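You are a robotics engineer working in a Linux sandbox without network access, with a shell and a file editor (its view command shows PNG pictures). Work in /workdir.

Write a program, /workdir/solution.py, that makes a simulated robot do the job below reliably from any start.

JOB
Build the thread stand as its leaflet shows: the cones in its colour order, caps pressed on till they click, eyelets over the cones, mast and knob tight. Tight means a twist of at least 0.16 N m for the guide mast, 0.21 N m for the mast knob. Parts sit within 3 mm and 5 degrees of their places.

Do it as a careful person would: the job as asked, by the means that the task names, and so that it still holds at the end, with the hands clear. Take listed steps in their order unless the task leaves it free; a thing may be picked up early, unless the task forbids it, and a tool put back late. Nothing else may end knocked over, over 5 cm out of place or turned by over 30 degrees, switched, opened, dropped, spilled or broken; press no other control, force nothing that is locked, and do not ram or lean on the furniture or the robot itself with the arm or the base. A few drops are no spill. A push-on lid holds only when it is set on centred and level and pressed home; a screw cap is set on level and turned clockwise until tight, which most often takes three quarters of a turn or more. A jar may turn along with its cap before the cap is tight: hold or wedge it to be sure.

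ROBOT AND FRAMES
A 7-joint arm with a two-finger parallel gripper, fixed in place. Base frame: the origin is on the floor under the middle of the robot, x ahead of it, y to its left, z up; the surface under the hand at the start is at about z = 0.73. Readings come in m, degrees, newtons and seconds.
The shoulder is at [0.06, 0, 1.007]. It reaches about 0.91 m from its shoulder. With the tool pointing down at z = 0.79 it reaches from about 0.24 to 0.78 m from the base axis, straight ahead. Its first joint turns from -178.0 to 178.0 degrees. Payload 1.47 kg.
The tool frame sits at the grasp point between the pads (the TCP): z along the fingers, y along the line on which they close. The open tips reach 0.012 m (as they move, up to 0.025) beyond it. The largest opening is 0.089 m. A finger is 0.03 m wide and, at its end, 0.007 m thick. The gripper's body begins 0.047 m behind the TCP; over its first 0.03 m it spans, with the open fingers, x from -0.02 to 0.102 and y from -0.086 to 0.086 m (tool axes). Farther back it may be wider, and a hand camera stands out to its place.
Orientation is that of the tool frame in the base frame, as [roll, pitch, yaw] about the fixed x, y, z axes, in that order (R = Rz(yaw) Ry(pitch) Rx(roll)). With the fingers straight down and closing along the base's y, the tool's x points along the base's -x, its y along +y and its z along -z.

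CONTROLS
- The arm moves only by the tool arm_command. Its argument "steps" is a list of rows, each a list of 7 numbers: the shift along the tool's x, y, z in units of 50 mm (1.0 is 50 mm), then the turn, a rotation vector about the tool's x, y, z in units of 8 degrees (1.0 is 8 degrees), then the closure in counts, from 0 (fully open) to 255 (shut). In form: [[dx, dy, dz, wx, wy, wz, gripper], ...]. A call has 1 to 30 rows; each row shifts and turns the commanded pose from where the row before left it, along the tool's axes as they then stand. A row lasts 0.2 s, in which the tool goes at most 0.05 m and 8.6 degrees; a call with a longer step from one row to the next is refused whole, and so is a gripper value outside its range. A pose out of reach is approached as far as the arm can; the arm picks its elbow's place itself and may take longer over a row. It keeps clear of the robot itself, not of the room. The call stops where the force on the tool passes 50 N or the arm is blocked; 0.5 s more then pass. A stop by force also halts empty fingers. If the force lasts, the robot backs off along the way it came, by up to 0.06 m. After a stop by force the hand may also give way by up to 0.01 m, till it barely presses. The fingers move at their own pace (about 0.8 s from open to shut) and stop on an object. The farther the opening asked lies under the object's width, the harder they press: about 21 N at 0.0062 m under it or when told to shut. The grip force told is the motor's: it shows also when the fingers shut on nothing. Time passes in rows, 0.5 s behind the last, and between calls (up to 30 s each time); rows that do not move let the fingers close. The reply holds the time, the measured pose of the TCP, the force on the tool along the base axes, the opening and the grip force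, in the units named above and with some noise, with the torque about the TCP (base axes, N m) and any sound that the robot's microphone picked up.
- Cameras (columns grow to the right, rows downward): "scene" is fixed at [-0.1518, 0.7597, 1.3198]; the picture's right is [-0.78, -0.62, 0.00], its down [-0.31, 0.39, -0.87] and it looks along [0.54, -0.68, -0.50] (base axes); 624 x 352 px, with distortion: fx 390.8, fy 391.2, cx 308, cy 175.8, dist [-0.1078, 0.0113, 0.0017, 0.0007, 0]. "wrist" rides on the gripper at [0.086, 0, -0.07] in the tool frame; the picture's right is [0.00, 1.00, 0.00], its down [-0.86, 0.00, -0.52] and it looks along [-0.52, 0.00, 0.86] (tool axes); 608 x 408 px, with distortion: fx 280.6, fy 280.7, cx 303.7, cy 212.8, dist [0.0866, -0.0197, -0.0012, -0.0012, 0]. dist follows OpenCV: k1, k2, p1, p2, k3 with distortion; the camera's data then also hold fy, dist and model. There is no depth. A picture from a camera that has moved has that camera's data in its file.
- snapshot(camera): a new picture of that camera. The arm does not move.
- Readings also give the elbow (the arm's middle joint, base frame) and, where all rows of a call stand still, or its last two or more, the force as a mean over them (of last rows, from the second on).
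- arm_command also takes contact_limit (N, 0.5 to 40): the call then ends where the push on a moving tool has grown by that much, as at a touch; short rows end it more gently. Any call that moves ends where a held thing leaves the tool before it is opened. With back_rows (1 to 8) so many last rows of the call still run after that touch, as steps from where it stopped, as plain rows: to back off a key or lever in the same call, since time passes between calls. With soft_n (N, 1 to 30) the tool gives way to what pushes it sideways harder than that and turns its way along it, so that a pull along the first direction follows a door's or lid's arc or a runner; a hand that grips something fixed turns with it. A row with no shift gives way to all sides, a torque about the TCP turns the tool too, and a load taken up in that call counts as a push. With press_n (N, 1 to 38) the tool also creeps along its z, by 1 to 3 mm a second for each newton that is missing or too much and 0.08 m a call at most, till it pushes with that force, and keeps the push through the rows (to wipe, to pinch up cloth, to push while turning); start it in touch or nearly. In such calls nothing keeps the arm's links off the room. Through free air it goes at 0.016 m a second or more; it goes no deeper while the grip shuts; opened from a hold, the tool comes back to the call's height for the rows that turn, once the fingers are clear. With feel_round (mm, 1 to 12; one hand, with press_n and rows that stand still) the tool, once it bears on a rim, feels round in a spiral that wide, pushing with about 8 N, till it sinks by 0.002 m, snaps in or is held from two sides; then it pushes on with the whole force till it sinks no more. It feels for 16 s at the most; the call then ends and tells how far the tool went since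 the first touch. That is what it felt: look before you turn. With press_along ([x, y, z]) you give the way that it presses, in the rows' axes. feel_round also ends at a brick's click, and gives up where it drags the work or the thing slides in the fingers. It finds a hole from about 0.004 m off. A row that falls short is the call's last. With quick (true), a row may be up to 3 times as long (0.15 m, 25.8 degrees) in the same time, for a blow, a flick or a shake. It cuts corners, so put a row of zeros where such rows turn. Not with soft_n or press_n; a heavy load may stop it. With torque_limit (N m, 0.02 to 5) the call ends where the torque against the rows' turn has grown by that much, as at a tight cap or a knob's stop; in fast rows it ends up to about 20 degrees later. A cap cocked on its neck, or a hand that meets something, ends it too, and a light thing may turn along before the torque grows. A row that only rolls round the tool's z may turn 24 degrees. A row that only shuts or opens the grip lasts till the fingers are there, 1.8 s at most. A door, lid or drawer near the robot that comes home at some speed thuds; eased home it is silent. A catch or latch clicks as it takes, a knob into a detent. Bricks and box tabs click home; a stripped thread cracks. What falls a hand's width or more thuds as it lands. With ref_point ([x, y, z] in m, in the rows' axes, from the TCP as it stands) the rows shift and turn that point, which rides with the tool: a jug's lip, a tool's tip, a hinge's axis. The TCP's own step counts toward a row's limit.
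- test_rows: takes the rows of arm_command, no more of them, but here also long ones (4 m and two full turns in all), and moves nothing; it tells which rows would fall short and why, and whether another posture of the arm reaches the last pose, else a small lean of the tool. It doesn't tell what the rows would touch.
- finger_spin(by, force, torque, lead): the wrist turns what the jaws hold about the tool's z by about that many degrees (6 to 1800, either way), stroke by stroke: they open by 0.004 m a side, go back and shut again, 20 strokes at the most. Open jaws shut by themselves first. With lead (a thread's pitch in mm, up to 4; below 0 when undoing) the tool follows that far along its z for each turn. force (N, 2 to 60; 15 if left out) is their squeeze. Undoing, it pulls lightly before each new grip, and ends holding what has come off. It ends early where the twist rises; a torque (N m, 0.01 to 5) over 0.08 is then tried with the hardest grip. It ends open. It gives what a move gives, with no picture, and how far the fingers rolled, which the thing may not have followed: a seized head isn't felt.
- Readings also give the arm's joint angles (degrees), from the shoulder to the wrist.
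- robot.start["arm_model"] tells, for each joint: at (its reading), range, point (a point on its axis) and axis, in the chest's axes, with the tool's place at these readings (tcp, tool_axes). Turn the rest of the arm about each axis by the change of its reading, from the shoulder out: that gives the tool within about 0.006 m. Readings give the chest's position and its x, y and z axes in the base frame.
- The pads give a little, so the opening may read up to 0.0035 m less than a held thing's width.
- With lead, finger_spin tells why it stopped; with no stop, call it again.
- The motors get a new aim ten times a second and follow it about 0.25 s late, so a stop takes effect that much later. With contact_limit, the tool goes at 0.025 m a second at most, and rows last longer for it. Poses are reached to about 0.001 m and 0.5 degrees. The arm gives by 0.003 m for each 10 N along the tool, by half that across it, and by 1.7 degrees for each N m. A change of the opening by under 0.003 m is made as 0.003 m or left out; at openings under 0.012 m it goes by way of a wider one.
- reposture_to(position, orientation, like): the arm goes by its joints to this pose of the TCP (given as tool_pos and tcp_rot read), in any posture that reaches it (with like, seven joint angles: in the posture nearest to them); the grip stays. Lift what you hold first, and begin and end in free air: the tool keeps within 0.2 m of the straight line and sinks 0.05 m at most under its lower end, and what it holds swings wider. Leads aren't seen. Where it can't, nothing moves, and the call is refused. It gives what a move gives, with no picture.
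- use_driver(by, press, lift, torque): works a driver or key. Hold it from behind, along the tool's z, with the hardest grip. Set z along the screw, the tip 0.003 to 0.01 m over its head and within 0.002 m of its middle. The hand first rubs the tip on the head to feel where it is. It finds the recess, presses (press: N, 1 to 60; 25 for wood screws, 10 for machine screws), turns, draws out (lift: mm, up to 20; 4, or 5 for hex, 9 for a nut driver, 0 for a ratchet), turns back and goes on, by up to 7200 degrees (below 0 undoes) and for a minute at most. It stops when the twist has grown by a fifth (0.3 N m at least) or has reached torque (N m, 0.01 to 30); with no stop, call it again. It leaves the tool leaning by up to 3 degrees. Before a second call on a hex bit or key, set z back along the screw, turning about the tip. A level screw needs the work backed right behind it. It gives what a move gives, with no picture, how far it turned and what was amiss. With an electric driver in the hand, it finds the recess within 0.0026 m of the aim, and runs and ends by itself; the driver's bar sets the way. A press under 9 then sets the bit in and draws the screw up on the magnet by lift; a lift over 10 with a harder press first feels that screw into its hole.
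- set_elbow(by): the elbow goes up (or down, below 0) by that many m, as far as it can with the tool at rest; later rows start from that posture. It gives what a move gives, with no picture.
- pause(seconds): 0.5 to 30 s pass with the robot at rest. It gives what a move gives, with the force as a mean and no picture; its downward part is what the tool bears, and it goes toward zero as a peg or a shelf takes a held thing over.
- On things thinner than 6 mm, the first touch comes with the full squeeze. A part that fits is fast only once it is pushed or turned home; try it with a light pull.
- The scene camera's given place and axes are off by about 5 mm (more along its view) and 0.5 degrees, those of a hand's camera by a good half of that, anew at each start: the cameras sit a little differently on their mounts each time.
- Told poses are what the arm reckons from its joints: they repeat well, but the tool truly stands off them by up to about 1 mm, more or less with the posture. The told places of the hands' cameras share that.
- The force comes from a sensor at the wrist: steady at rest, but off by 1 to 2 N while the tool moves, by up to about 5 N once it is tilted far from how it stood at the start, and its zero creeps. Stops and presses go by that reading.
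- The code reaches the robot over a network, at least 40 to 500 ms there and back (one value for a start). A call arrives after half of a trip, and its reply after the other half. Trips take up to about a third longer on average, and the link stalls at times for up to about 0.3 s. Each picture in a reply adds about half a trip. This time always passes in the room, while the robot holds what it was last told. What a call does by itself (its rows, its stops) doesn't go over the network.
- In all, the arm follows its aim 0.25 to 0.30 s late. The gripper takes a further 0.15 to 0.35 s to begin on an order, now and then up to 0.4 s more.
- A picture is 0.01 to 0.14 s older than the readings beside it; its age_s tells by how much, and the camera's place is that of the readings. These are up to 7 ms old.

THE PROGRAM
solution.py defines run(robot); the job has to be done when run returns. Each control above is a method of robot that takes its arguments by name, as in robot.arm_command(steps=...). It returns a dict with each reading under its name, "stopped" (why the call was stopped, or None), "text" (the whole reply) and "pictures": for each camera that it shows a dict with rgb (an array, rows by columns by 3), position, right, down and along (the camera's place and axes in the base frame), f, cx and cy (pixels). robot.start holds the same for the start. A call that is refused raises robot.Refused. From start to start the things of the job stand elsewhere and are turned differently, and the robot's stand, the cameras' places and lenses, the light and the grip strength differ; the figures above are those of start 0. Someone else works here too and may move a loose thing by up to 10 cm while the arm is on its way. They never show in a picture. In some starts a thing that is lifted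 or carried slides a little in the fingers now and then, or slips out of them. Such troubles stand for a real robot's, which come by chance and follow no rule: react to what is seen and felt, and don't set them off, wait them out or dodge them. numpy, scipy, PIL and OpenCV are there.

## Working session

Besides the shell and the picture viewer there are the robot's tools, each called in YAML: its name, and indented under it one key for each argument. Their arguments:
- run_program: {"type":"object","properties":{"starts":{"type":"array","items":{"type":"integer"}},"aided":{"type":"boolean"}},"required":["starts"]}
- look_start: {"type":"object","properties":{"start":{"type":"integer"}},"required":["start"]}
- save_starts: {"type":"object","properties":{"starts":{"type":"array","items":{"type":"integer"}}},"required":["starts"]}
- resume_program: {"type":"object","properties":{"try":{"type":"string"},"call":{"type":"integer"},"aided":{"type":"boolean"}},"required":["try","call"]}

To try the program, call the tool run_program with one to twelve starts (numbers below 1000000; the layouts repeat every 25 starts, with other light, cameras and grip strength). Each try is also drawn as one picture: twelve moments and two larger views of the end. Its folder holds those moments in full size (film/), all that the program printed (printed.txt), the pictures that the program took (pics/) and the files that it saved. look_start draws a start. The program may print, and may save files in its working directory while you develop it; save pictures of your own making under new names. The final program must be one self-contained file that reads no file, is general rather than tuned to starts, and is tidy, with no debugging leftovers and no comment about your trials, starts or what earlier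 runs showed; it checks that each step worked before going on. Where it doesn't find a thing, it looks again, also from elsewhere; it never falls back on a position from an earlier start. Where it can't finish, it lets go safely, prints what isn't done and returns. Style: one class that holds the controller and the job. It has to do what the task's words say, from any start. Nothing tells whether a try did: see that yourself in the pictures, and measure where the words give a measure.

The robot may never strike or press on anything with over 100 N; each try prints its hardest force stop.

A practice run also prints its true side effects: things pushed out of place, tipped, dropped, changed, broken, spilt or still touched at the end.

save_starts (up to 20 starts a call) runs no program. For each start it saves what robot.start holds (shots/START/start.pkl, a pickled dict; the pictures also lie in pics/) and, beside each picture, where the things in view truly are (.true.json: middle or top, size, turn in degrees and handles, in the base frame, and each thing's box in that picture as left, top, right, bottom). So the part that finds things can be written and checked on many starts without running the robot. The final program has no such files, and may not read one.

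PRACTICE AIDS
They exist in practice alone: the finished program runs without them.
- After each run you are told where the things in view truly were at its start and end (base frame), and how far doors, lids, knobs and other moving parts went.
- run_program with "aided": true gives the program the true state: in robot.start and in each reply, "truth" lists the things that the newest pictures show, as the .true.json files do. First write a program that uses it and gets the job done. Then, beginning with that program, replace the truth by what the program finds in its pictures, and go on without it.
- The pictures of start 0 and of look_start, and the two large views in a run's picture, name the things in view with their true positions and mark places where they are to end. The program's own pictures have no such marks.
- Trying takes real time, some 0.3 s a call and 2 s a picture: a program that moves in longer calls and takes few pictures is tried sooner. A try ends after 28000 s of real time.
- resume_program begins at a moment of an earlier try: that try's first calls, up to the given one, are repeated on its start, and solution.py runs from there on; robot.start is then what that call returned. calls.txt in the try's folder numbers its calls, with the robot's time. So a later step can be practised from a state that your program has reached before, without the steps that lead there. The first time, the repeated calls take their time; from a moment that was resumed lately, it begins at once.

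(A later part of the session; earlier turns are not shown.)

```bash
cd /workdir; cp src/d_job.py /tmp/d_job_broken.py; sed -n '1,798p' src/d_job.py > /tmp/a.py; sed -n '1400,$p' src/d_job.py >> /tmp/a.py; cp /tmp/a.py src/d_job.py; sed -n '1,400p' src/d_job.py
```

```text
# ---------------------------------------------------------------- the controller and the job

# Where the survey looks, in the base's frame: x, y, the camera's bearing, the hand's lean.
SURVEY = ((-80, -20, -90, 0), (-60, -170, -90, 10), (37, -300, 180, 15), (37, 0, 180, 15), (37, 300, 180, 15),
          (-60, 200, 90, 10))
SEARCH_ORDER = (*COLOURS, 'cap', 'knob', 'guide', 'mast', 'seat', 'pin')
BEARINGS = np.arange(0, 360, 10.0)
WORKSPACE = 630.0  # The hand stays this near the base to either side: a wall may stand at the table's end.


class ThreadStandBuilder:
    """Moves the arm, keeps a model of the table, and builds the stand. A step that goes wrong raises RuntimeError."""

    def __init__(self, robot):
        self.robot = robot
        model = robot.start['arm_model']
        chest = np.array(robot.start['chest position']) * 1000, np.array(robot.start['chest axes']).T
        self.arm = Record(at=np.array(model['at']), ranges=np.array(model['range']),
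                          points=placed(chest, np.array(model['point']) * 1000), axes=unit(np.array(model['axis']) @ chest[1].T),
                          tool=compose(chest, (np.array(model['tcp']) * 1000, np.array(model['tool_axes']).T)))
        self.read(robot.start)
        self.closure = 0
        self.clicked = False
        self.mount = np.zeros(3), np.eye(3)
        self.base = self.leaflet = self.mat = self.held = None
        self.floor = self.ground = np.full(MAP_SIZE, TABLE_Z + 280, np.float32)
        self.parts = [Record(kind=kind, shape=SHAPES[kind], handling=HANDLING[kind], pose=None, fitted=False)
                      for kind in SEARCH_ORDER for _ in range(4 if kind in ('cap', 'seat', 'pin') else 1)]
        self.missed = []
        self.failed_picks = []
        self.first_views = []

    # ------------------------------------------------------------ moving

    def read(self, reply):
        self.tool = np.array(reply['tool_pos']) * 1000, Rotation.from_euler('xyz', reply['tcp_rot'], degrees=True).as_matrix()
        self.force = np.array(reply.get('mean force', reply['contact_force']))
        self.opening = reply['opening'] * 1000
        self.joints = np.array(reply['joint angles'])
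        self.stopped = reply['stopped'] or ''
        self.report = reply['text']

    def send(self, steps, **limits):
        """Runs rows of (shift, turn) in the tool's axes. Tells whether one of the limits ended them."""
        rows = [[*(np.asarray(step, float) / [50, 50, 50, 8, 8, 8]).tolist(), self.closure] for step in steps]
        for first in range(0, len(rows), 30):
            self.read(self.robot.arm_command(steps=rows[first:first + 30], **limits))
            self.clicked |= 'snap' in self.report
            if self.stopped:
                break
        if self.held and (self.opening < 4 or 'left the tool' in self.stopped):
            raise RuntimeError(f'the {self.held.kind} slipped out of the fingers')
        if self.stopped and not limits:
            raise RuntimeError(f'the arm was stopped: {self.stopped}')
        return bool(self.stopped)

    def set_opening(self, opening):
        self.closure = int(np.clip(round((88.9 - opening) / 0.349), 0, 255))

    def grip(self, opening):
        self.set_opening(opening)
        self.send([np.zeros(6)])

    def shift(self, vector, step=10.0, **limits):
        count = int(np.linalg.norm(vector) / step) + 1
        return self.send([np.r_[vector @ self.tool[1] / count, 0, 0, 0]] * count, **limits)

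    def wrist(self):
        """The camera's bearing against the azimuth, counted as the last joint has it."""
        joint = 180 - self.joints[6]
        return joint + wrapped(to_polar(*self.tool)[3] - joint)

    def route(self, goal):
        """The arc round the robot from the tool to a pose, as rows of polar poses."""
        start, end = to_polar(*self.tool), to_polar(*goal)
        start[3] = self.wrist()
        if abs(wrapped(end[3] - start[3])) < 8:
            end[3] = start[3] + wrapped(end[3] - start[3])
        return np.linspace(start, end, 70)

    def follow(self, route, step, **limits):
        """Goes along a route, easing in and out."""
        def steps(rows):
            positions, rotations = from_polar(rows)
            return np.c_[np.einsum('ni,nij->nj', np.diff(positions, axis=0), rotations[:-1]),
                         rotation_vector(rotations[:-1].transpose(0, 2, 1) @ rotations[1:])]

        way = np.r_[0, np.cumsum((np.linalg.norm(steps(route).reshape(-1, 2, 3), axis=2) / [step, 7.5]).max(1) + 1e-6)]
        count = int(way[-1]) + 1
        marks = np.cumsum(np.r_[0, 0.5, np.ones(count - 1), 0.5] if count > 1 else [0, 1]) / count * way[-1]
        return self.send(steps(np.transpose([np.interp(marks, way, column) for column in route.T])), **limits)

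    def glide(self, goal, step=25.0, **limits):
        return self.follow(self.route(goal), step, **limits)

    def clear_route(self, goal):
        """The lowest route that passes over everything and is within reach. It may begin and end above the poses."""
        widest = max(self.opening, 88.9 - 0.349 * self.closure)
        points = np.vstack([hand_points(widest), box_points((-15, -widest / 2, 23), (15, widest / 2, 24), 8)])
        if self.held:
            points = np.vstack([points, placed(self.held.grasp, self.held.shape.sparse)])
        heights, options = widened(np.maximum(self.heights(), self.base[0][2] + 5), 14), []
        for bow in (0, -50, -100, -160, 50):
            route = self.route(goal)
            route[:, 0] += bow * np.sin(np.linspace(0, np.pi, len(route)))
            positions, rotations = from_polar(route)
            need = route[:, 2] + lift_needed(positions, rotations, points, heights, 16)
            way = np.r_[0, np.cumsum(np.linalg.norm(np.diff(positions + rotations @ CAMERA, axis=0), axis=1))]
            route[:, 2] = (need - 1.5 * (np.abs(way - way[:, None]) - 20).clip(0)).max(1)
            short = ~solve_arm(self.arm, *from_polar(route[::4]))[2] | (route[::4, 0] < 270)
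            options.append((route[:, 2].mean() + route[:, 2].max() + abs(bow) / 3 + 30 * short.sum(), route))
        return min(options, key=lambda option: option[0])[1]

    def travel(self, goal):
        """Goes up as far as the things on the way ask, across, and down to a pose."""
        for _ in range(4):
            route = self.clear_route(goal)
            if route[0, 2] > self.tool[0][2] + 3:
                self.shift(UP * (route[0, 2] - self.tool[0][2]), 30)
                route += np.outer(np.linspace(1, 0, len(route)) ** 4, self.route(goal)[0] - route[0])
            self.follow(route, 40)
            if np.linalg.norm((self.tool[0] - goal[0])[:2]) < 12:
                if np.linalg.norm(self.tool[0] - goal[0]) > 2:
                    self.glide(goal)
                return
        raise RuntimeError('the arm fell short of a pose')

    def unwind(self):
        """Brings the elbow back over the arm, high above the table."""
        self.shift(UP * max(1090 - self.tool[0][2], 0), 30)
        azimuth = to_polar(*self.tool)[1]
        wrist = np.clip(self.wrist(), 70, 290)
        position = SHOULDER + 450 * level_axes([azimuth])[0] + 1100 * UP
        self.read(self.robot.reposture_to(position=(position / 1000).tolist(),
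                                          orientation=[180.0, 0.0, float(wrapped(azimuth + wrist + 180))],
                                          like=[float(azimuth), 0, 0, 100, 0, 80, float(180 - wrist)]))

    # ------------------------------------------------------------ room and reach

    def heights(self, without=None):
        """The height map of all that stands on the table."""
        return raised(self.ground, *(placed(part.pose, part.shape.dense) for part in self.parts
                                     if part.pose and part is not without and part is not self.held))

    def rate(self, positions, rotations, opening, maps):
        """For tool poses: how much higher the hand has to be, and a cost that is infinite out of reach."""
        points = hand_points(opening)
        margins = np.clip((fingertip(opening) - points[:, 2]) / 8, 2, 7)
        lifts = lift_needed(positions, rotations, points, maps.near, margins)
        positions = positions + lifts[:, None] * UP
        world = positions[:, None] + points @ rotations.transpose(0, 2, 1)
        index = cells(world)
        crowding = sum(np.sqrt((wide[index] + 1 > world[..., 2]).sum(1)) * weight for wide, weight in zip(maps.wide, (1.0, 0.4)))
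        joints, places, reached = solve_arm(self.arm, positions, rotations)
        forearm = places[:, 3:4] + np.linspace(0, 1, 12)[:, None] * (places[:, 4:5] - places[:, 3:4])
        reached &= (forearm[..., 2] - 65 > maps.arm[cells(forearm)]).all(1)
        reached &= np.linalg.norm((world - SHOULDER)[..., :2], axis=-1).min(1) > 125
        reached &= np.abs((world - self.base[0]) @ self.base[1][:, 1]).max(1) < WORKSPACE
        strain = (np.abs(joints[:, 6]) - 140).clip(0) / 5 + (35 - joints[:, 5]).clip(0) / 5 + (62 - joints[:, 3]).clip(0) / 3
        return lifts, np.where(reached, crowding + strain, np.inf)

    def maps(self, heights, others=None, reach=4):
        """Height maps widened for the hand's least and its comfortable clearance, and for the forearm's."""
        others = heights if others is None else others
        return Record(near=widened(heights, reach), wide=[widened(others, 8), widened(others, 14)],
                      arm=cv2.dilate(heights, np.ones((55, 55), np.uint8)))

    def upright_at(self, point, opening):
        """The best pose with the fingers straight down and the TCP over this point."""
        positions, rotations = np.tile(point, (len(BEARINGS), 1)), tool_axes(BEARINGS, 0.0)
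        lifts, costs = self.rate(positions, rotations, opening, self.maps(self.heights()))
        return point, rotations[np.argmin(costs + lifts + np.abs(to_polar(positions, rotations)[:, 3] - self.wrist()) / 90)]

    # ------------------------------------------------------------ looking

    def snap(self):
        return make_view(self.robot.snapshot(camera='wrist')['pictures']['wrist'], self.tool, self.opening, self.mount)

    def look_at(self, point, distance, bearing, lean=0.0, subject=None):
        """Takes a picture of a point, as nearly from the wanted side as room and reach allow."""
        turns, tips = (grid.ravel() for grid in np.meshgrid(np.arange(-180, 180, 15.0), [0, 15, -15, 30, -30]))
        rotations = tool_axes(bearing + turns, lean + tips)
        eyes = point - rotations @ unit(np.array([-0.36, 0, 1])) * distance
        positions = eyes - rotations @ CAMERA
        heights = self.heights(subject)
        lifts, costs = self.rate(positions, rotations, 89, self.maps(self.heights() + 16, reach=14))
        sight = point + np.linspace(0.12, 0.9, 60)[:, None] * (eyes + lifts[:, None] * UP - point)[:, None]
        hidden = (widened(heights, 8)[cells(sight)] > sight[..., 2]).any(1)
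        costs += np.abs(turns) / 15 + np.abs(tips) / 8 + lifts / 12 + 8 * hidden
        best = np.argmin(costs)
        if np.isinf(costs[best]):
            return self.look_at(point + unit((SHOULDER - point) * [1, 1, 0]) * 60, distance, bearing, lean, subject)
        self.set_opening(89)
        self.travel((positions[best] + UP * lifts[best], rotations[best]))
        return self.snap()

    def look_round(self, point, distance, count, subject=None):
        """Pictures of a point from several sides, beginning at the side that the wrist is nearest to."""
        wrists = np.linspace(75, 285, 3)[:count]
        wrists = wrists if self.wrist() < 180 else 360 - wrists
        return [self.look_at(point, distance, heading(point - SHOULDER) + wrist, 0, subject) for wrist in wrists]

    def find_base(self):
        """Looks round from where the hand is, since the room beyond the table is not known."""
        view = make_view(self.robot.start['pictures']['wrist'], self.tool, self.opening, self.mount)
        self.unwind()
        azimuth = to_polar(*self.tool)[1]
        for swing, wrist in ((0, 270), (0, 180), (0, 90), (12, 60), (12, 300), (-12, 300), (-12, 60), (0, 120), (0, 240)):
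            self.base = match_base([view])
            if self.base:
                return
            self.glide([axis[0] for axis in from_polar(np.array([[460, azimuth + swing, 1090, wrist, 0, 0]]))], 40)
            view = self.snap()
        raise RuntimeError('the base is not in sight')

    def survey(self):
        bearing = heading(self.base[1][:, 0])
        places = SURVEY if self.wrist() > 180 else SURVEY[::-1]
        return [self.look_at(placed(self.base, (x, y, -BASE_THICKNESS)), 430, bearing + turn, lean) for x, y, turn, lean in places]

    def calibrate(self, views, rise):
        """Fits the camera's mount and the base's pose to the base's holes; its height may be off by about rise."""
        self.base, self.mount = refine(BASE, self.base, views, [20, 20, rise, 0.01, 0.01, 5], mount=self.mount,
                                       reaches=(8, 6, 4, 3, 2, 1.5, 1.5))
        if quality(BASE, self.base, views) < 0.8:
            raise RuntimeError('the holes of the base do not agree between the pictures')

    def chart(self, stands=()):
        """Draws the height maps of what parts can lie on, and of all that stays where it is."""
        table = np.full(MAP_SIZE, self.base[0][2] - BASE_THICKNESS - MAT_THICKNESS, np.float32)
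        level = self.base[0][2] - BASE_THICKNESS
        self.mat[:, 2] = level
        clouds = {kind: [placed((np.r_[pose[0][:2], level], pose[1]), STANDS[kind]) for other, pose in stands if other == kind]
                  for kind in STANDS}
        self.floor = raised(table, self.mat, placed(self.base, PLATE.dense), *clouds['guide'])
        self.ground = raised(self.floor, placed(self.leaflet, LEAFLET.dense), *clouds['pin'], *clouds['mast'])

    def feel_base(self):
        """Takes the base's height from a touch with the shut fingers."""
        self.set_opening(0)
        self.travel(self.upright_at(placed(self.base, (12, 0, fingertip(0) + 18)), 0))
        if not self.shift(-UP * 32, 2.5, contact_limit=3):
            raise RuntimeError('the fingers did not touch the base')
        self.base[0][2] = self.tool[0][2] - fingertip(0)
        self.shift(UP * 20)

    def explore(self):
        """Finds the base, the surroundings and the parts, and returns the cones' order."""
        self.find_base()
        self.base[0][2] = TABLE_Z + MAT_THICKNESS + BASE_THICKNESS
        views = self.survey()
        self.calibrate(views, 1.0)
        self.mat, self.leaflet = match_mat(self.base, views), match_leaflet(self.base, views)
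        self.chart()
        self.locate(views)
        bearing = heading(self.base[1][:, 0])
        turns = (60, -70) if self.wrist() < 180 else (-70, 60)
        close = [self.look_at(self.base[0], 200, bearing + turns[0], -20)]
        self.feel_base()
        close.append(self.look_at(self.base[0], 200, bearing + turns[1], -20))
        self.calibrate(views + close, 0.1)
        self.first_views = views
        for part in self.parts:
            if part.pose:
                part.pose = refine(part.shape, part.pose, views, [3, 3, 1, 0.5, 0.5, 1])
        self.chart([(part.kind, part.pose if part.kind == 'guide' else (part.pose[0], self.base[1]))
                    for part in self.parts if part.pose and part.kind in STANDS])
        return self.read_leaflet(views + close)

    def read_leaflet(self, views):
        for turn in (None, 35, -35, 60, -60):
            if turn is not None:
                patch = placed(self.leaflet, LEAFLET_CONES.mean(0))
                views = [self.look_at(patch, 280, heading(self.leaflet[1][:, 0]) + turn, -15)]
            orders = [order for order in (read_colours(self.leaflet, view) for view in views) if order]
            if orders and orders.count(orders[0]) == len(orders):
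                return orders[0]
        raise RuntimeError('the leaflet could not be read')

    def spots(self, centre, reach, step):
        """Places round a centre where a part could rest."""
        offsets = np.arange(-reach, reach + 1, step)
        spots = centre + np.stack(np.meshgrid(offsets, offsets, 0), -1).reshape(-1, 3)
        spots = spots[self.on_table(spots)]
        spots[:, 2] = self.floor[cells(spots)]
        return spots

    def on_table(self, points):
        local = placed(inverse(self.base), points)
        return (np.abs(local[:, 0] + 10) < 235) & (np.abs(local[:, 1]) < 560) & (self.ground[cells(points)] < self.base[0][2] + 8)

    def locate(self, views, centre=None, reach=620):
        """Searches the pictures for the parts that are missing."""
        centre = self.base[0] if centre is None else centre
        spots = self.spots(centre, reach, 4.0)
        for kind in SEARCH_ORDER:
            missing = [part for part in self.parts if part.kind == kind and not part.pose]
            if not missing or not len(spots):
                continue
            shape = SHAPES[kind]
            taken = [(part.shape, part.pose) for part in self.parts if part.pose] + self.mirages(shape)
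            seen = covered(views, [part for part in self.parts if part.pose and part.kind in COLOURS and shape.paint != 'white'])
            poses = search(shape, seen, guesses(kind, seen, spots, self.ground), len(missing), taken)
            if shape.paint == 'steel' and self.first_views:
                rods = fallen_rods(kind, seen, self.base[0][2] - BASE_THICKNESS + 6, self.ground,
                                   lambda points: self.on_table(points) & (np.abs(points - centre).max(1) < reach + 50))
                poses += search(shape, seen, rods, len(missing), taken, self.first_views)
                poses.sort(key=lambda pose: -quality(shape, pose, seen))
            for part, pose in zip(missing, poses):
                part.pose = pose

    def mirages(self, shape):
        """The poses at which a part was looked for in vain more than once."""
        poses = [pose for other, pose in self.missed if other is shape]
        return [(shape, pose) for pose in poses if sum(np.linalg.norm(pose[0] - other[0]) < 15 for other in poses) > 1]

    def recover(self, part, centre, goal):
        """Looks for a part that is not where it was: round a centre, on its counterpart, and all over the table."""
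        part.pose = None
        centre = np.r_[centre[:2], self.base[0][2] - BASE_THICKNESS]
        for reach in (170, 620):
            views = self.look_round(centre, 340, 3) if reach < 200 else self.survey()
            if reach < 200 and np.linalg.norm((centre - goal[0])[:2]) < 60:
                part.pose = self.find_on_counterpart(part, goal, self.look_at_place(part, goal), 0.72)
            doubted = [(other, other.pose) for other in self.parts if other.pose and not other.fitted and other is not part and
                       np.abs(other.pose[0] - centre).max() < reach - 20 and quality(other.shape, other.pose, views) < 0.6]
            for other, _ in doubted:
                other.pose = None
            self.locate(views, centre, reach)
            for other, pose in doubted:
                other.pose = other.pose or pose
            if part.pose:
                return
        self.missed.clear()

    def examine(self, part, views):
        """Takes a loose part's exact pose from close pictures."""
        shape, pose = part.shape, part.pose
        if quality(shape, pose, views) < 0.7:
            taken = [(other.shape, other.pose) for other in self.parts if other.pose and other is not part]
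            families = [(pose[0][None], pose[1][None])]
            if shape.paint != 'steel' or pose[1][2, 2] > 0.9:
                families += guesses(part.kind, views, self.spots(placed(pose, shape.middle), 18, 3.0), self.ground)
            pose = next(iter(search(shape, views, families, 1, taken)), pose)
        pose = settle(part.kind, pose, views, self.floor)
        if quality(shape, pose, views) < 0.6:
            self.missed.append((shape, part.pose))
            raise RuntimeError(f'the {part.kind} is not where it was')
        part.pose = pose

    def rests_squarely(self, part):
        under = widened(self.floor, 6)[cells(placed(part.pose, part.shape.sparse))]
        lowest = -widened(-self.floor, 6)[cells(placed(part.pose, part.shape.sparse))]
        return part.pose[1][2, 2] > 0.97 and (part.kind in STANDS or under.max() - lowest.min() < 3)

    def look_at_place(self, part, goal):
        return self.look_round(placed(goal, part.shape.middle), 220, 2, part)

    def find_on_counterpart(self, part, goal, views, least):
        """The pose in which the pictures show a part at its place or on the way down to it, or None."""
        shape, handling = part.shape, part.handling
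        if part.kind in ('seat', *COLOURS):
            shape = altered(shape, marks=shape.marks[:0])
        views = covered(views, [other for other in self.parts if other.fitted and other.kind in COLOURS and other is not part])
        rises = np.arange(0, min(handling.rim - handling.home, 30) - 2, 1.0)
        support, _ = match(shape, lifted(goal, rises)[0], np.tile(goal[1], (len(rises), 1, 1)), views, 1.5)
        pose = lifted(goal, rises[np.argmax(support - 0.1 * np.abs(support).max() * (rises > 2))])
        if part.kind == 'guide':
            pose = self.measure_guide(pose, views)
        pose = refine(shape, pose, views, [0.5, 0.5, 3] + [3 if part.kind == 'guide' else 0.5] * 3)
        return pose if quality(shape, pose, views) > least else None

    def measure_guide(self, goal, views):
        """The pose of the guide, which can swing round the mast."""
        shape, swings = SHAPES['guide'], spun(goal, np.arange(-60, 60.1, 1.0))
        best = match(shape, *swings, views, 2.0)[0].argmax()
        return refine(shape, (goal[0], swings[1][best]), views, [0.5, 0.5, 1, 0.5, 2, 2], goal[1])

    # ------------------------------------------------------------ planning grasps

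    def pick_options(self, part, hold, leans, maps, wrist):
        """For each lean of the hand against the part's axis, the best way to take it by a hold."""
        poses = [part.pose]
        if part.kind == 'pin':
            poses.append((placed(part.pose, UP * part.shape.length), part.pose[1] * [1, -1, -1]))
        for pose, lean in ((pose, lean) for pose in poses for lean in leans):
            level = heading(pose[1].T @ UP) if abs(pose[1][2, 2]) < 0.9999 else 0.0
            spins = level + BEARINGS if part.kind != 'guide' else [180.0, 0.0] if leans is ANY_LEAN else [180.0]
            frames = spun(pose, spins)[1]
            rotations = frames @ tool_axes(0.0, lean)
            usable = (np.abs(rotations[:, 2, 1]) < (0.7 if part.kind == 'guide' else 0.2)) & (rotations[:, 2, 2] < -0.4)
            if not usable.any():
                continue
            frames, rotations = frames[usable], rotations[usable]
            positions = placed(pose, hold.point) - rotations[:, :, 2] * (fingertip(hold.width) - hold.bite)
            lifts, costs = self.rate(positions, rotations, hold.width + maps.spare, maps)
            across, bites = -lifts * rotations[:, 2, 0], hold.bite + lifts * rotations[:, 2, 2]
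            costs[(np.abs(across) > 13) | (bites < 2)] = np.inf
```

```bash
cd /workdir; sed -n '400,$p' src/d_job.py
```

```text
            costs[(np.abs(across) > 13) | (bites < 2)] = np.inf
            costs += (np.abs(across) / 2 + 6 * (1 - bites / hold.bite) + 20 * np.abs(rotations[:, 2, 1]) +
                      np.abs(to_polar(positions, rotations)[:, 3] - wrist) / 60 + abs(lean) / 4)
            for position, rotation in self.failed_picks:
                costs += 12 * (np.linalg.norm(positions - position, axis=1) < 30) * (np.sum(rotations * rotation, (1, 2)) > 2.9)
            best = np.argmin(costs)
            if np.isfinite(costs[best]):
                tool = positions[best] + UP * lifts[best], rotations[best]
                frame = pose if part.kind == 'guide' else (pose[0], frames[best])
                yield Record(cost=costs[best], pick=tool, grasp=compose(inverse(tool), frame), hold=hold,
                             opening=hold.width + maps.spare)

    def place_option(self, part, option, goal, maps, fitting):
        """The best turn of the hand for bringing a held part to a goal: cost, tool pose, and the lift it needs."""
        shape, grasp = part.shape, option.grasp
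        frames = turned(np.multiply.outer([0.0] if fitting and part.kind == 'guide' else BEARINGS, UP)) @ goal[1]
        feet, rotations = placed(goal, shape.middle) - frames @ shape.middle, frames @ grasp[1].T
        positions = feet - rotations @ grasp[0]
        lifts, costs = self.rate(positions, rotations, option.hold.width + 12, maps)
        if fitting:
            most_lift = 90 if part.kind == 'seat' else 1.5
        else:
            most_lift = 9 if shape.length < 30 or goal[1][2, 2] < 0.5 else 1
            costs[lift_needed(feet, frames, shape.sparse, maps.wide[1], 0) > 2] = np.inf
        wrist = 325 if fitting and part.kind in TWISTS else to_polar(*option.pick)[3]
        costs += np.where(lifts > most_lift, np.inf, lifts / 6) + np.abs(to_polar(positions, rotations)[:, 3] - wrist) / 60
        best = np.argmin(costs)
        return costs[best], (positions[best], rotations[best]), lifts[best]

    def plan(self, part, choices, wrist, fitting):
        """The best way to take a part and bring it to a goal of the first list of choices that allows one, or None."""
        heights, others = self.heights(), self.heights(part)
        there, options = self.maps(others), {}
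        holds, leans = (part.handling.holds[:1], part.handling.leans) if fitting else (part.handling.holds, ANY_LEAN)
        for goals, (reach, spare) in ((goals, room) for goals in choices for room in ((4, 17), (2, 10))):
            if reach not in options:
                here = self.maps(heights, others, reach)
                here.spare = spare
                options[reach] = sorted((option for hold in holds for option in self.pick_options(part, hold, leans, here, wrist)),
                                        key=lambda option: option.cost)
            best = Record(cost=np.inf)
            for option, goal in ((option, goal) for option in options[reach] for goal in goals):
                if option.cost < best.cost and (goal[1] @ option.grasp[1][2])[2] < -0.3:
                    extra, place, lift = self.place_option(part, option, goal, there, fitting)
                    if option.cost + extra < best.cost:
                        best = altered(option, cost=option.cost + extra, place=place, lift=lift, fitting=fitting)
            if np.isfinite(best.cost):
                return best
        return None

    def plan_fitting(self, part, goal, wrist):
        return self.plan(part, [[goal]], wrist, True)

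    def free_spots(self, part):
        """Places on the mat with room round them, in easy reach, and not where the part is now."""
        flat = (np.abs(self.heights(part) - self.mat[0, 2]) < 1).astype(np.uint8)
        room = cv2.distanceTransform(flat, cv2.DIST_L2, 5) * MAP_CELL
        spots = self.mat[::97]
        away = np.linalg.norm((spots - placed(part.pose, part.shape.middle))[:, :2], axis=1)
        merit = (np.minimum(room[cells(spots)], 80) - away / 20 - 40 * (away < 40) -
                 np.abs(np.linalg.norm((spots - SHOULDER)[:, :2], axis=1) - 470) / 10)
        first = spots[np.argmax(merit)]
        return first, spots[np.argmax(merit - 100 * (np.linalg.norm(spots - first, axis=1) < 150))]

    def plan_tidying(self, part, wrist):
        """A way to set a part down on a free spot: as nearly upright as the hand can turn it, or else as it lies."""
        shape, tilt = part.shape, angle_between(UP, part.pose[1][:, 2])
        rests = [rest for rest in (20, 40, 60, 85) if rest < tilt - 30] if shape.length < 30 else []
        rests = [90] if part.kind == 'pin' else [0, *rests, *([angle_between(UP, resting_axes(part.kind, 360)[0]), 180] * (tilt > 45))]
        spots, choices = self.free_spots(part), []
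        for rest in rests:
            rotations = turned(np.outer([rest, -rest] if rest % 180 else [rest], [0.0, 1.0, 0.0]))
            choices.append([(spot + UP * depth_below_middle(shape, rotation) - rotation @ shape.middle, rotation)
                            for rotation in rotations for spot in spots])
        return self.plan(part, choices, wrist, False)

    # ------------------------------------------------------------ handling parts

    def hover_over(self, pose, least):
        """Goes above a pose, at least so high, and takes a picture."""
        points = hand_points(88.9 - 0.349 * self.closure if not self.held else self.opening)
        lift = lift_needed(pose[0][None], pose[1][None], points, widened(self.heights(), 4 if self.held else 10), 10)[0]
        self.travel(lifted(pose, max(lift, least)))
        return self.snap()

    def approach(self, part, goal):
        """Looks at a loose part from the side and from above its grip. Returns the plan to take it by, or None."""
        middle, distance, wrist = placed(part.pose, part.shape.middle), 170 + part.shape.length / 2, self.wrist()
        plan = self.rests_squarely(part) and self.plan_fitting(part, goal, wrist)
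        if plan:
            wrist = to_polar(*plan.pick)[3]
            side = min((side for side in (wrist - 80, wrist + 80) if 55 < side < 305), key=lambda side: abs(side - self.wrist()))
            views = [self.look_at(middle, distance, heading(middle - SHOULDER) + side, 0, part)]
        else:
            views = self.look_round(middle, distance + 20, 2, part)
            self.examine(part, views)
            plan = self.plan_fitting(part, goal, wrist) or self.plan_tidying(part, wrist)
        for _ in range(3):
            if not plan:
                break
            self.set_opening(plan.opening)
            view = self.hover_over(plan.pick, 45)
            views = [*(views[:2] if quality(part.shape, part.pose, [view]) > 0.4 else ()), view]
            self.examine(part, views)
            plan = self.plan_fitting(part, goal, self.wrist()) or self.plan_tidying(part, self.wrist())
            if plan and np.linalg.norm((self.tool[0] - plan.pick[0])[:2]) < 8 and np.sum(self.tool[1] * plan.pick[1]) > 2.85:
                break
        return plan

    def take(self, part, plan):
        """Goes down on a part and grips it."""
        self.failed_picks.append(plan.pick)
        self.set_opening(plan.opening)
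        self.travel(lifted(plan.pick, max(self.tool[0][2] - plan.pick[0][2], 20)))
        if self.glide(plan.pick, 5, contact_limit=4):
            self.shift(UP * 0.7)
        if self.tool[0][2] > plan.pick[0][2] + 4:
            raise RuntimeError(f'the fingers met something above the {part.kind}')
        self.grip(0)
        if not -5 < self.opening - plan.hold.width < 4:
            raise RuntimeError(f'the fingers did not close on the {part.kind}')
        self.failed_picks.pop()
        point = placed(compose(inverse(self.tool), compose(plan.pick, plan.grasp)), plan.hold.point) * [1, 0, 1]
        part.grasp = point - plan.grasp[1] @ plan.hold.point, plan.grasp[1]
        part.slid, part.taken_at = 0.0, self.tool
        part.pitch_doubt = 0.4 if self.rests_squarely(part) else min(3.0, 120 / part.shape.length)
        self.held = part

    def release(self):
        part, self.held = self.held, None
        part.pose = compose(self.tool, part.grasp)
        self.grip(self.opening + 12)

    def check_hold(self, view):
        """Takes the held part's pose in the fingers from a picture. It may have slid down; the guide may have tipped."""
        part, axes = self.held, self.tool[1]
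        shape, before = CLOSE_SHAPES[part.kind], compose(self.tool, part.grasp)
        pivot = placed(before, part.handling.holds[0].point)
        moves = [(drop, 0.0) for drop in np.arange(-np.floor(part.slid), min(18, shape.length * 0.6))]
        moves += [(drop, tip) for drop in (0, 3) for tip in range(-24, 25, 3)] * (part.kind == 'guide')
        fits = []
        for drop, tip in moves:
            turn = turned(axes[:, 1] * tip)
            pose = refine(shape, (pivot + turn @ (before[0] - pivot) - UP * drop, turn @ before[1]), [view],
                          [0.7, 0.4, 0.7, 0.3, 1.5 if tip else part.pitch_doubt, 0.3], axes, reaches=(2.5, 1.5, 1.5))
            fits.append((evidence(shape, pose, [view]) - min(2 * abs(drop), 4) - min(abs(tip), 7), drop, pose))
        _, drop, pose = max(fits, key=lambda fit: fit[0])
        part.slid += drop
        part.grasp = compose(inverse(self.tool), pose)

    def upright_hold(self, plan, foot):
        """The tool pose that gives the held part the orientation that the plan meant, with its foot at a point."""
        wanted, now = plan.place[1] @ plan.grasp[1], plan.place[1] @ self.held.grasp[1]
        turn = wanted @ now.T
        if self.held.kind != 'guide':
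            turn = turned(unit(np.cross(now[:, 2], wanted[:, 2])) * angle_between(now[:, 2], wanted[:, 2]))
        return foot - turn @ plan.place[1] @ self.held.grasp[0], turn @ plan.place[1]

    def set_down(self, plan):
        self.check_hold(self.hover_over(plan.place, 35))
        place = self.upright_hold(plan, placed(plan.place, plan.grasp[0]))
        self.glide(lifted(place, 15 + plan.lift), 10, contact_limit=3)
        self.glide(lifted(place, plan.lift if plan.lift > 1 else -3), 2.5, contact_limit=3)
        self.release()
        self.shift(UP * 30, 8)

    # ------------------------------------------------------------ fitting parts

    def aim(self, part, goal, view):
        """Where the axis is on which a part goes, by the picture from above it."""
        if part.kind in ('mast', 'pin'):
            base = refine(BASE, self.base, [view], [1, 1, 0.1, 0.01, 0.01, 0.05])
            return placed(compose(base, inverse(self.base)), goal[0])
        if part.kind in COLOURS:
            return goal[0]
        shape, foot, sway = {'seat': (SHAPES['pin'], -20, 0.3), 'cap': (PIN_END, -20, 0.3)}.get(part.kind, (SHAPES['mast'], 0, 0.05))
        seen = covered([view], [other for other in self.parts if other.kind == 'guide' and other.fitted] +
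                       [altered(part, pose=compose(self.tool, part.grasp))])
        pose = refine(shape, (np.r_[goal[0][:2], self.base[0][2] + foot], np.eye(3)), seen, [0.6, 0.6, 0.2, sway, sway, 0.01],
                      reaches=(2.5, 1.5, 1.5))
        return placed(pose, UP * shape.length) if quality(shape, pose, seen) > 0.55 else goal[0]

    def foot(self):
        """Where the held part's foot is, with its height counted from the base's top."""
        return placed(self.tool, self.held.grasp[0]) - UP * self.base[0][2]

    def enter(self, axis, lowest):
        """Pecks with the held part round an axis until it goes on, down to the height lowest at most.
        Tells whether it did."""
        part, handling = self.held, self.held.handling
        offsets = np.stack(np.meshgrid(*[np.arange(-3, 3.1, 0.2)] * 2), -1)
        spread = np.sum(offsets ** 2, -1)
        odds = np.exp(-spread / 0.8) + 0.03 * np.exp(-spread / 5)
        for _ in range(12):
            target = axis[:2] + offsets.reshape(-1, 2)[cv2.GaussianBlur(odds, (0, 0), 1.7).argmax()]
            for _ in range(3):
                miss = target - self.foot()[:2]
                if np.linalg.norm(miss) > 0.7:
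                    self.shift(np.r_[miss, 0], contact_limit=6)
            self.shift(np.r_[(target - self.foot()[:2]) / 2, handling.rim - 3 - self.foot()[2]], 2, contact_limit=handling.push)
            if not self.stopped:
                self.shift(UP * (lowest - part.slid - self.foot()[2]), 4, contact_limit=handling.push)
            if self.is_on():
                return True
            if self.foot()[2] > handling.rim + 2 or self.foot()[2] < handling.rim - 4.5:
                self.check_hold(self.snap())
                if self.is_on():
                    return True
            odds *= 1 - 0.9 * np.exp(-(np.sum((axis[:2] + offsets - self.foot()[:2]) ** 2, -1) / 0.3) ** 2)
            self.shift(UP * (3 + np.clip(handling.rim - self.foot()[2], 0, 4)))
        return False

    def is_on(self):
        part = self.held
        return self.foot()[2] < part.handling.entered and self.foot()[2] + part.slid < part.handling.rim + 1.5 * (part.shape.length < 30) - 2.5

    def run_down(self, part, most):
        """Turns the gripped part clockwise, stroke by stroke, until it is snug or has turned so far."""
        self.held, axis, width = None, placed(self.tool, part.grasp[0]), part.handling.holds[0].width
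        while True:
            count = int(min(self.wrist() - 35, most) / 24)
            most -= 24 * count
            if self.send([(0, 0, THREAD_PITCH / 15, 0, 0, 24)] * count, torque_limit=0.12) or most < 24:
                return
            self.grip(width + 10)
            self.send([(0, 0, 0, 0, 0, -24)] * int((335 - self.wrist()) / 24))
            self.glide((np.r_[axis[:2], self.tool[0][2]], tool_axes(heading(-self.tool[1][:, 0]), 0.0)))
            self.grip(0)
            if self.opening < width - 5:
                raise RuntimeError(f'the {part.kind} came off')

    def tighten(self, part):
        self.run_down(part, 3000)
        for twist in TWISTS[part.kind]:
            self.read(self.robot.finger_spin(by=120, force=20, torque=twist, lead=THREAD_PITCH))
            self.set_opening(part.handling.holds[0].width + 14)
            if 'rose to the t' in self.report:
                return
        raise RuntimeError(f'the {part.kind} did not get tight')

    def square_guide(self):
        """Swings the guide by an end of its bar until the eyelets are over the cones."""
        goal = compose(self.base, (STUD + UP * HANDLING['guide'].home, np.eye(3)))
        for _ in range(4):
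            view = self.look_at(placed(goal, (-60, 0, 13)), 230, heading(goal[1][:, 0]) + 180)
            swing = wrapped(heading(self.measure_guide(goal, [view])[1][:, 0]) - heading(goal[1][:, 0]))
            if abs(swing) < 0.7:
                return
            ends = np.array([(-60, y, fingertip(18) + 4) for y in (100, 100, -100, -100)])
            rotations = tool_axes(heading(goal[1][:, 0]) + np.array([90.0, -90, 90, -90]), 0.0)
            best = np.argmin(sum(self.rate(placed(goal, ends), rotations, 45, self.maps(self.heights()))))
            way = [(goal[0] + turn @ goal[1] @ ends[best], turn @ rotations[best])
                   for turn in turned(np.outer(np.linspace(swing, 0, int(abs(swing) / 6) + 2), UP))]
            self.set_opening(45)
            self.travel(lifted(way[0], 30))
            if not self.glide(way[0], 5, contact_limit=3):
                self.grip(0)
                for pose in way[1:]:
                    self.glide(pose, 4, contact_limit=8)
                self.grip(40)
            self.shift(UP * 30, 10)
        if abs(swing) > 2.5:
            raise RuntimeError('the guide does not stay over the cones')

    def screw_knob(self, knob):
        """Runs the knob down till the guide lies level but is still free, squares the guide, and tightens."""
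        self.run_down(knob, KNOB_FREE_TURN)
        gripped, knob.pose = self.tool, compose(self.tool, knob.grasp)
        self.grip(45)
        self.shift(UP * 40, 12)
        self.square_guide()
        above = np.r_[knob.pose[0][:2], gripped[0][2]], tool_axes(to_polar(*gripped)[1] + 270, 0.0)
        self.set_opening(46)
        self.travel(lifted(above, 30))
        self.glide(above, 5, contact_limit=4)
        self.grip(0)
        self.tighten(knob)

    def press(self, most):
        """Pushes straight down in small steps till a click, and eases off again."""
        start, rest = self.tool[0], self.force
        for _ in range(12):
            if self.clicked or (self.force - rest)[2] > most or self.tool[0][2] < start[2] - 5:
                break
            self.shift(np.r_[(start - self.tool[0])[:2], -1.5], 1)
        self.shift(np.r_[(start - self.tool[0])[:2] - 0.15 * (self.force - rest)[:2], 0.3 * (self.force - rest)[2]], 3)

    def press_on(self, cap):
        if not self.clicked:
            self.press(21)
        self.release()
        if not self.clicked:
            self.shift(UP * 30)
            self.grip(0)
            self.travel(self.upright_at(cap.pose[0] + UP * (cap.shape.length + fingertip(0) + 18), 0))
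            if self.shift(-UP * 26, 2.5, contact_limit=3):
                self.press(36)
        if not self.clicked:
            raise RuntimeError('a cap did not click')

    def put_on(self, part, plan, goal):
        """Brings the held part onto its counterpart."""
        handling, level = part.handling, self.base[0][2]
        clear = handling.rim + handling.guide_in
        for _ in range(3):
            view = self.hover_over(lifted(plan.place, clear - handling.home), handling.hover - handling.guide_in)
            self.check_hold(view)
            axis = self.aim(part, goal, view)
            if part.kind == 'pin':
                self.glide(self.upright_hold(plan, np.r_[axis[:2], level + 20]), 5, contact_limit=3)
                self.check_hold(self.snap())
            self.glide(self.upright_hold(plan, np.r_[axis[:2], level + clear + 6]), 5, contact_limit=3)
            self.clicked = False
            if self.enter(axis, handling.home + plan.lift if plan.lift > 1.5 else handling.home - 4):
                return
            self.shift(UP * (clear + 20 - self.foot()[2]), 5)
        raise RuntimeError(f'the {part.kind} would not go on')

    # ------------------------------------------------------------ the job

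    def attempt(self, part, goal):
        """One go at fitting a part. It may only get it into a better position."""
        off = part.pose[0] - goal[0]
        begun = np.linalg.norm(off[:2]) < 3 and off[2] < part.handling.rim - part.handling.home and part.pose[1][2, 2] > 0.99
        if begun and off[2] < 2.5 and part.kind not in ('cap', *TWISTS):
            part.pose, part.fitted = goal, True
            return
        plan = self.plan_fitting(part, goal, self.wrist()) if begun else self.approach(part, goal)
        if not plan:
            self.parts.sort(key=lambda other: other is part)
            raise RuntimeError(f'there is no way to take the {part.kind}')
        self.take(part, plan)
        if begun:
            self.shift(-UP * (off[2] + 2), 3, contact_limit=6)
        else:
            self.shift(UP * 30, 8)
            if not plan.fitting:
                self.set_down(plan)
                return self.recover(part, placed(part.pose, part.shape.middle), goal)
            self.put_on(part, plan, goal)
        part.pose = compose(self.tool, part.grasp)
        if part.kind == 'knob' and not begun:
            self.screw_knob(part)
        elif part.kind in TWISTS:
            self.tighten(part)
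        elif part.kind == 'cap':
            self.press_on(part)
        else:
            self.release()
        part.pose = goal
        self.shift(UP * 45, 12)
        part.fitted = self.sits(part, goal, [self.snap()]) or self.sits(part, goal, self.look_at_place(part, goal))
        if not part.fitted:
            raise RuntimeError(f'the {part.kind} does not sit at its place')

    def sits(self, part, goal, views):
        pose = self.find_on_counterpart(part, goal, views, 0.6)
        return bool(pose) and np.abs(pose[0] - goal[0]).max() < 3

    def let_go(self):
        """Puts back what the hand still holds, and lifts the open hand clear."""
        try:
            if self.held and self.opening > 4:
                self.travel(lifted(self.held.taken_at, 40))
                self.glide(lifted(self.held.taken_at, -3), 3, contact_limit=3)
        except (RuntimeError, self.robot.Refused) as trouble:
            print(f'Could not put the {self.held.kind} back, as {trouble}.')
            if self.opening > 4:
                self.send([np.r_[-4 * UP @ self.tool[1], 0, 0, 0]] * 90, contact_limit=3)
        self.held = None
        self.grip(self.opening + 14)
        self.shift(UP * 40, 10, contact_limit=20)

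    def step(self, kind, place):
        """Fits one part of a kind at a place on the base, trying again and looking for it as need be."""
        goal = compose(self.base, (place + UP * HANDLING[kind].home, np.eye(3)))
        part = lost_at = None
        self.failed_picks = []
        for _ in range(10):
            try:
                if lost_at is not None:
                    self.let_go()
                    self.recover(part, lost_at, goal)
                lost_at = None
                part = min((part for part in self.parts if part.kind == kind and not part.fitted), key=lambda part: not part.pose)
                if abs(self.joints[2]) > 40:
                    self.unwind()
                if not part.pose:
                    self.recover(part, goal[0], goal)
                if part.pose:
                    self.attempt(part, goal)
            except (RuntimeError, self.robot.Refused) as trouble:
                print(f'Trying again, as {trouble}.')
                fell = self.held and self.opening < 4
                lost_at = self.tool[0] if fell or not part.pose else placed(part.pose, part.shape.middle)
            if part.fitted:
                return
        raise RuntimeError(f'the {kind} could not be fitted')

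    def steps(self, colours):
        return [('mast', STUD), *((kind, hole) for kind in ('pin', 'seat') for hole in HOLES), *zip(colours, HOLES),
                *(('cap', hole) for hole in HOLES), ('guide', STUD), ('knob', STUD)]

    def build(self):
        try:
            for kind, place in self.steps(self.explore()):
                self.step(kind, place)
            print('The thread stand is built.')
        except (RuntimeError, self.robot.Refused) as trouble:
            self.let_go()
            print(f'Stopped, as {trouble}. Not fitted:', ', '.join(part.kind for part in self.parts if not part.fitted))
        self.shift(UP * max(1080 - self.tool[0][2], 0), 30)


def run(robot):
    ThreadStandBuilder(robot).build()
```

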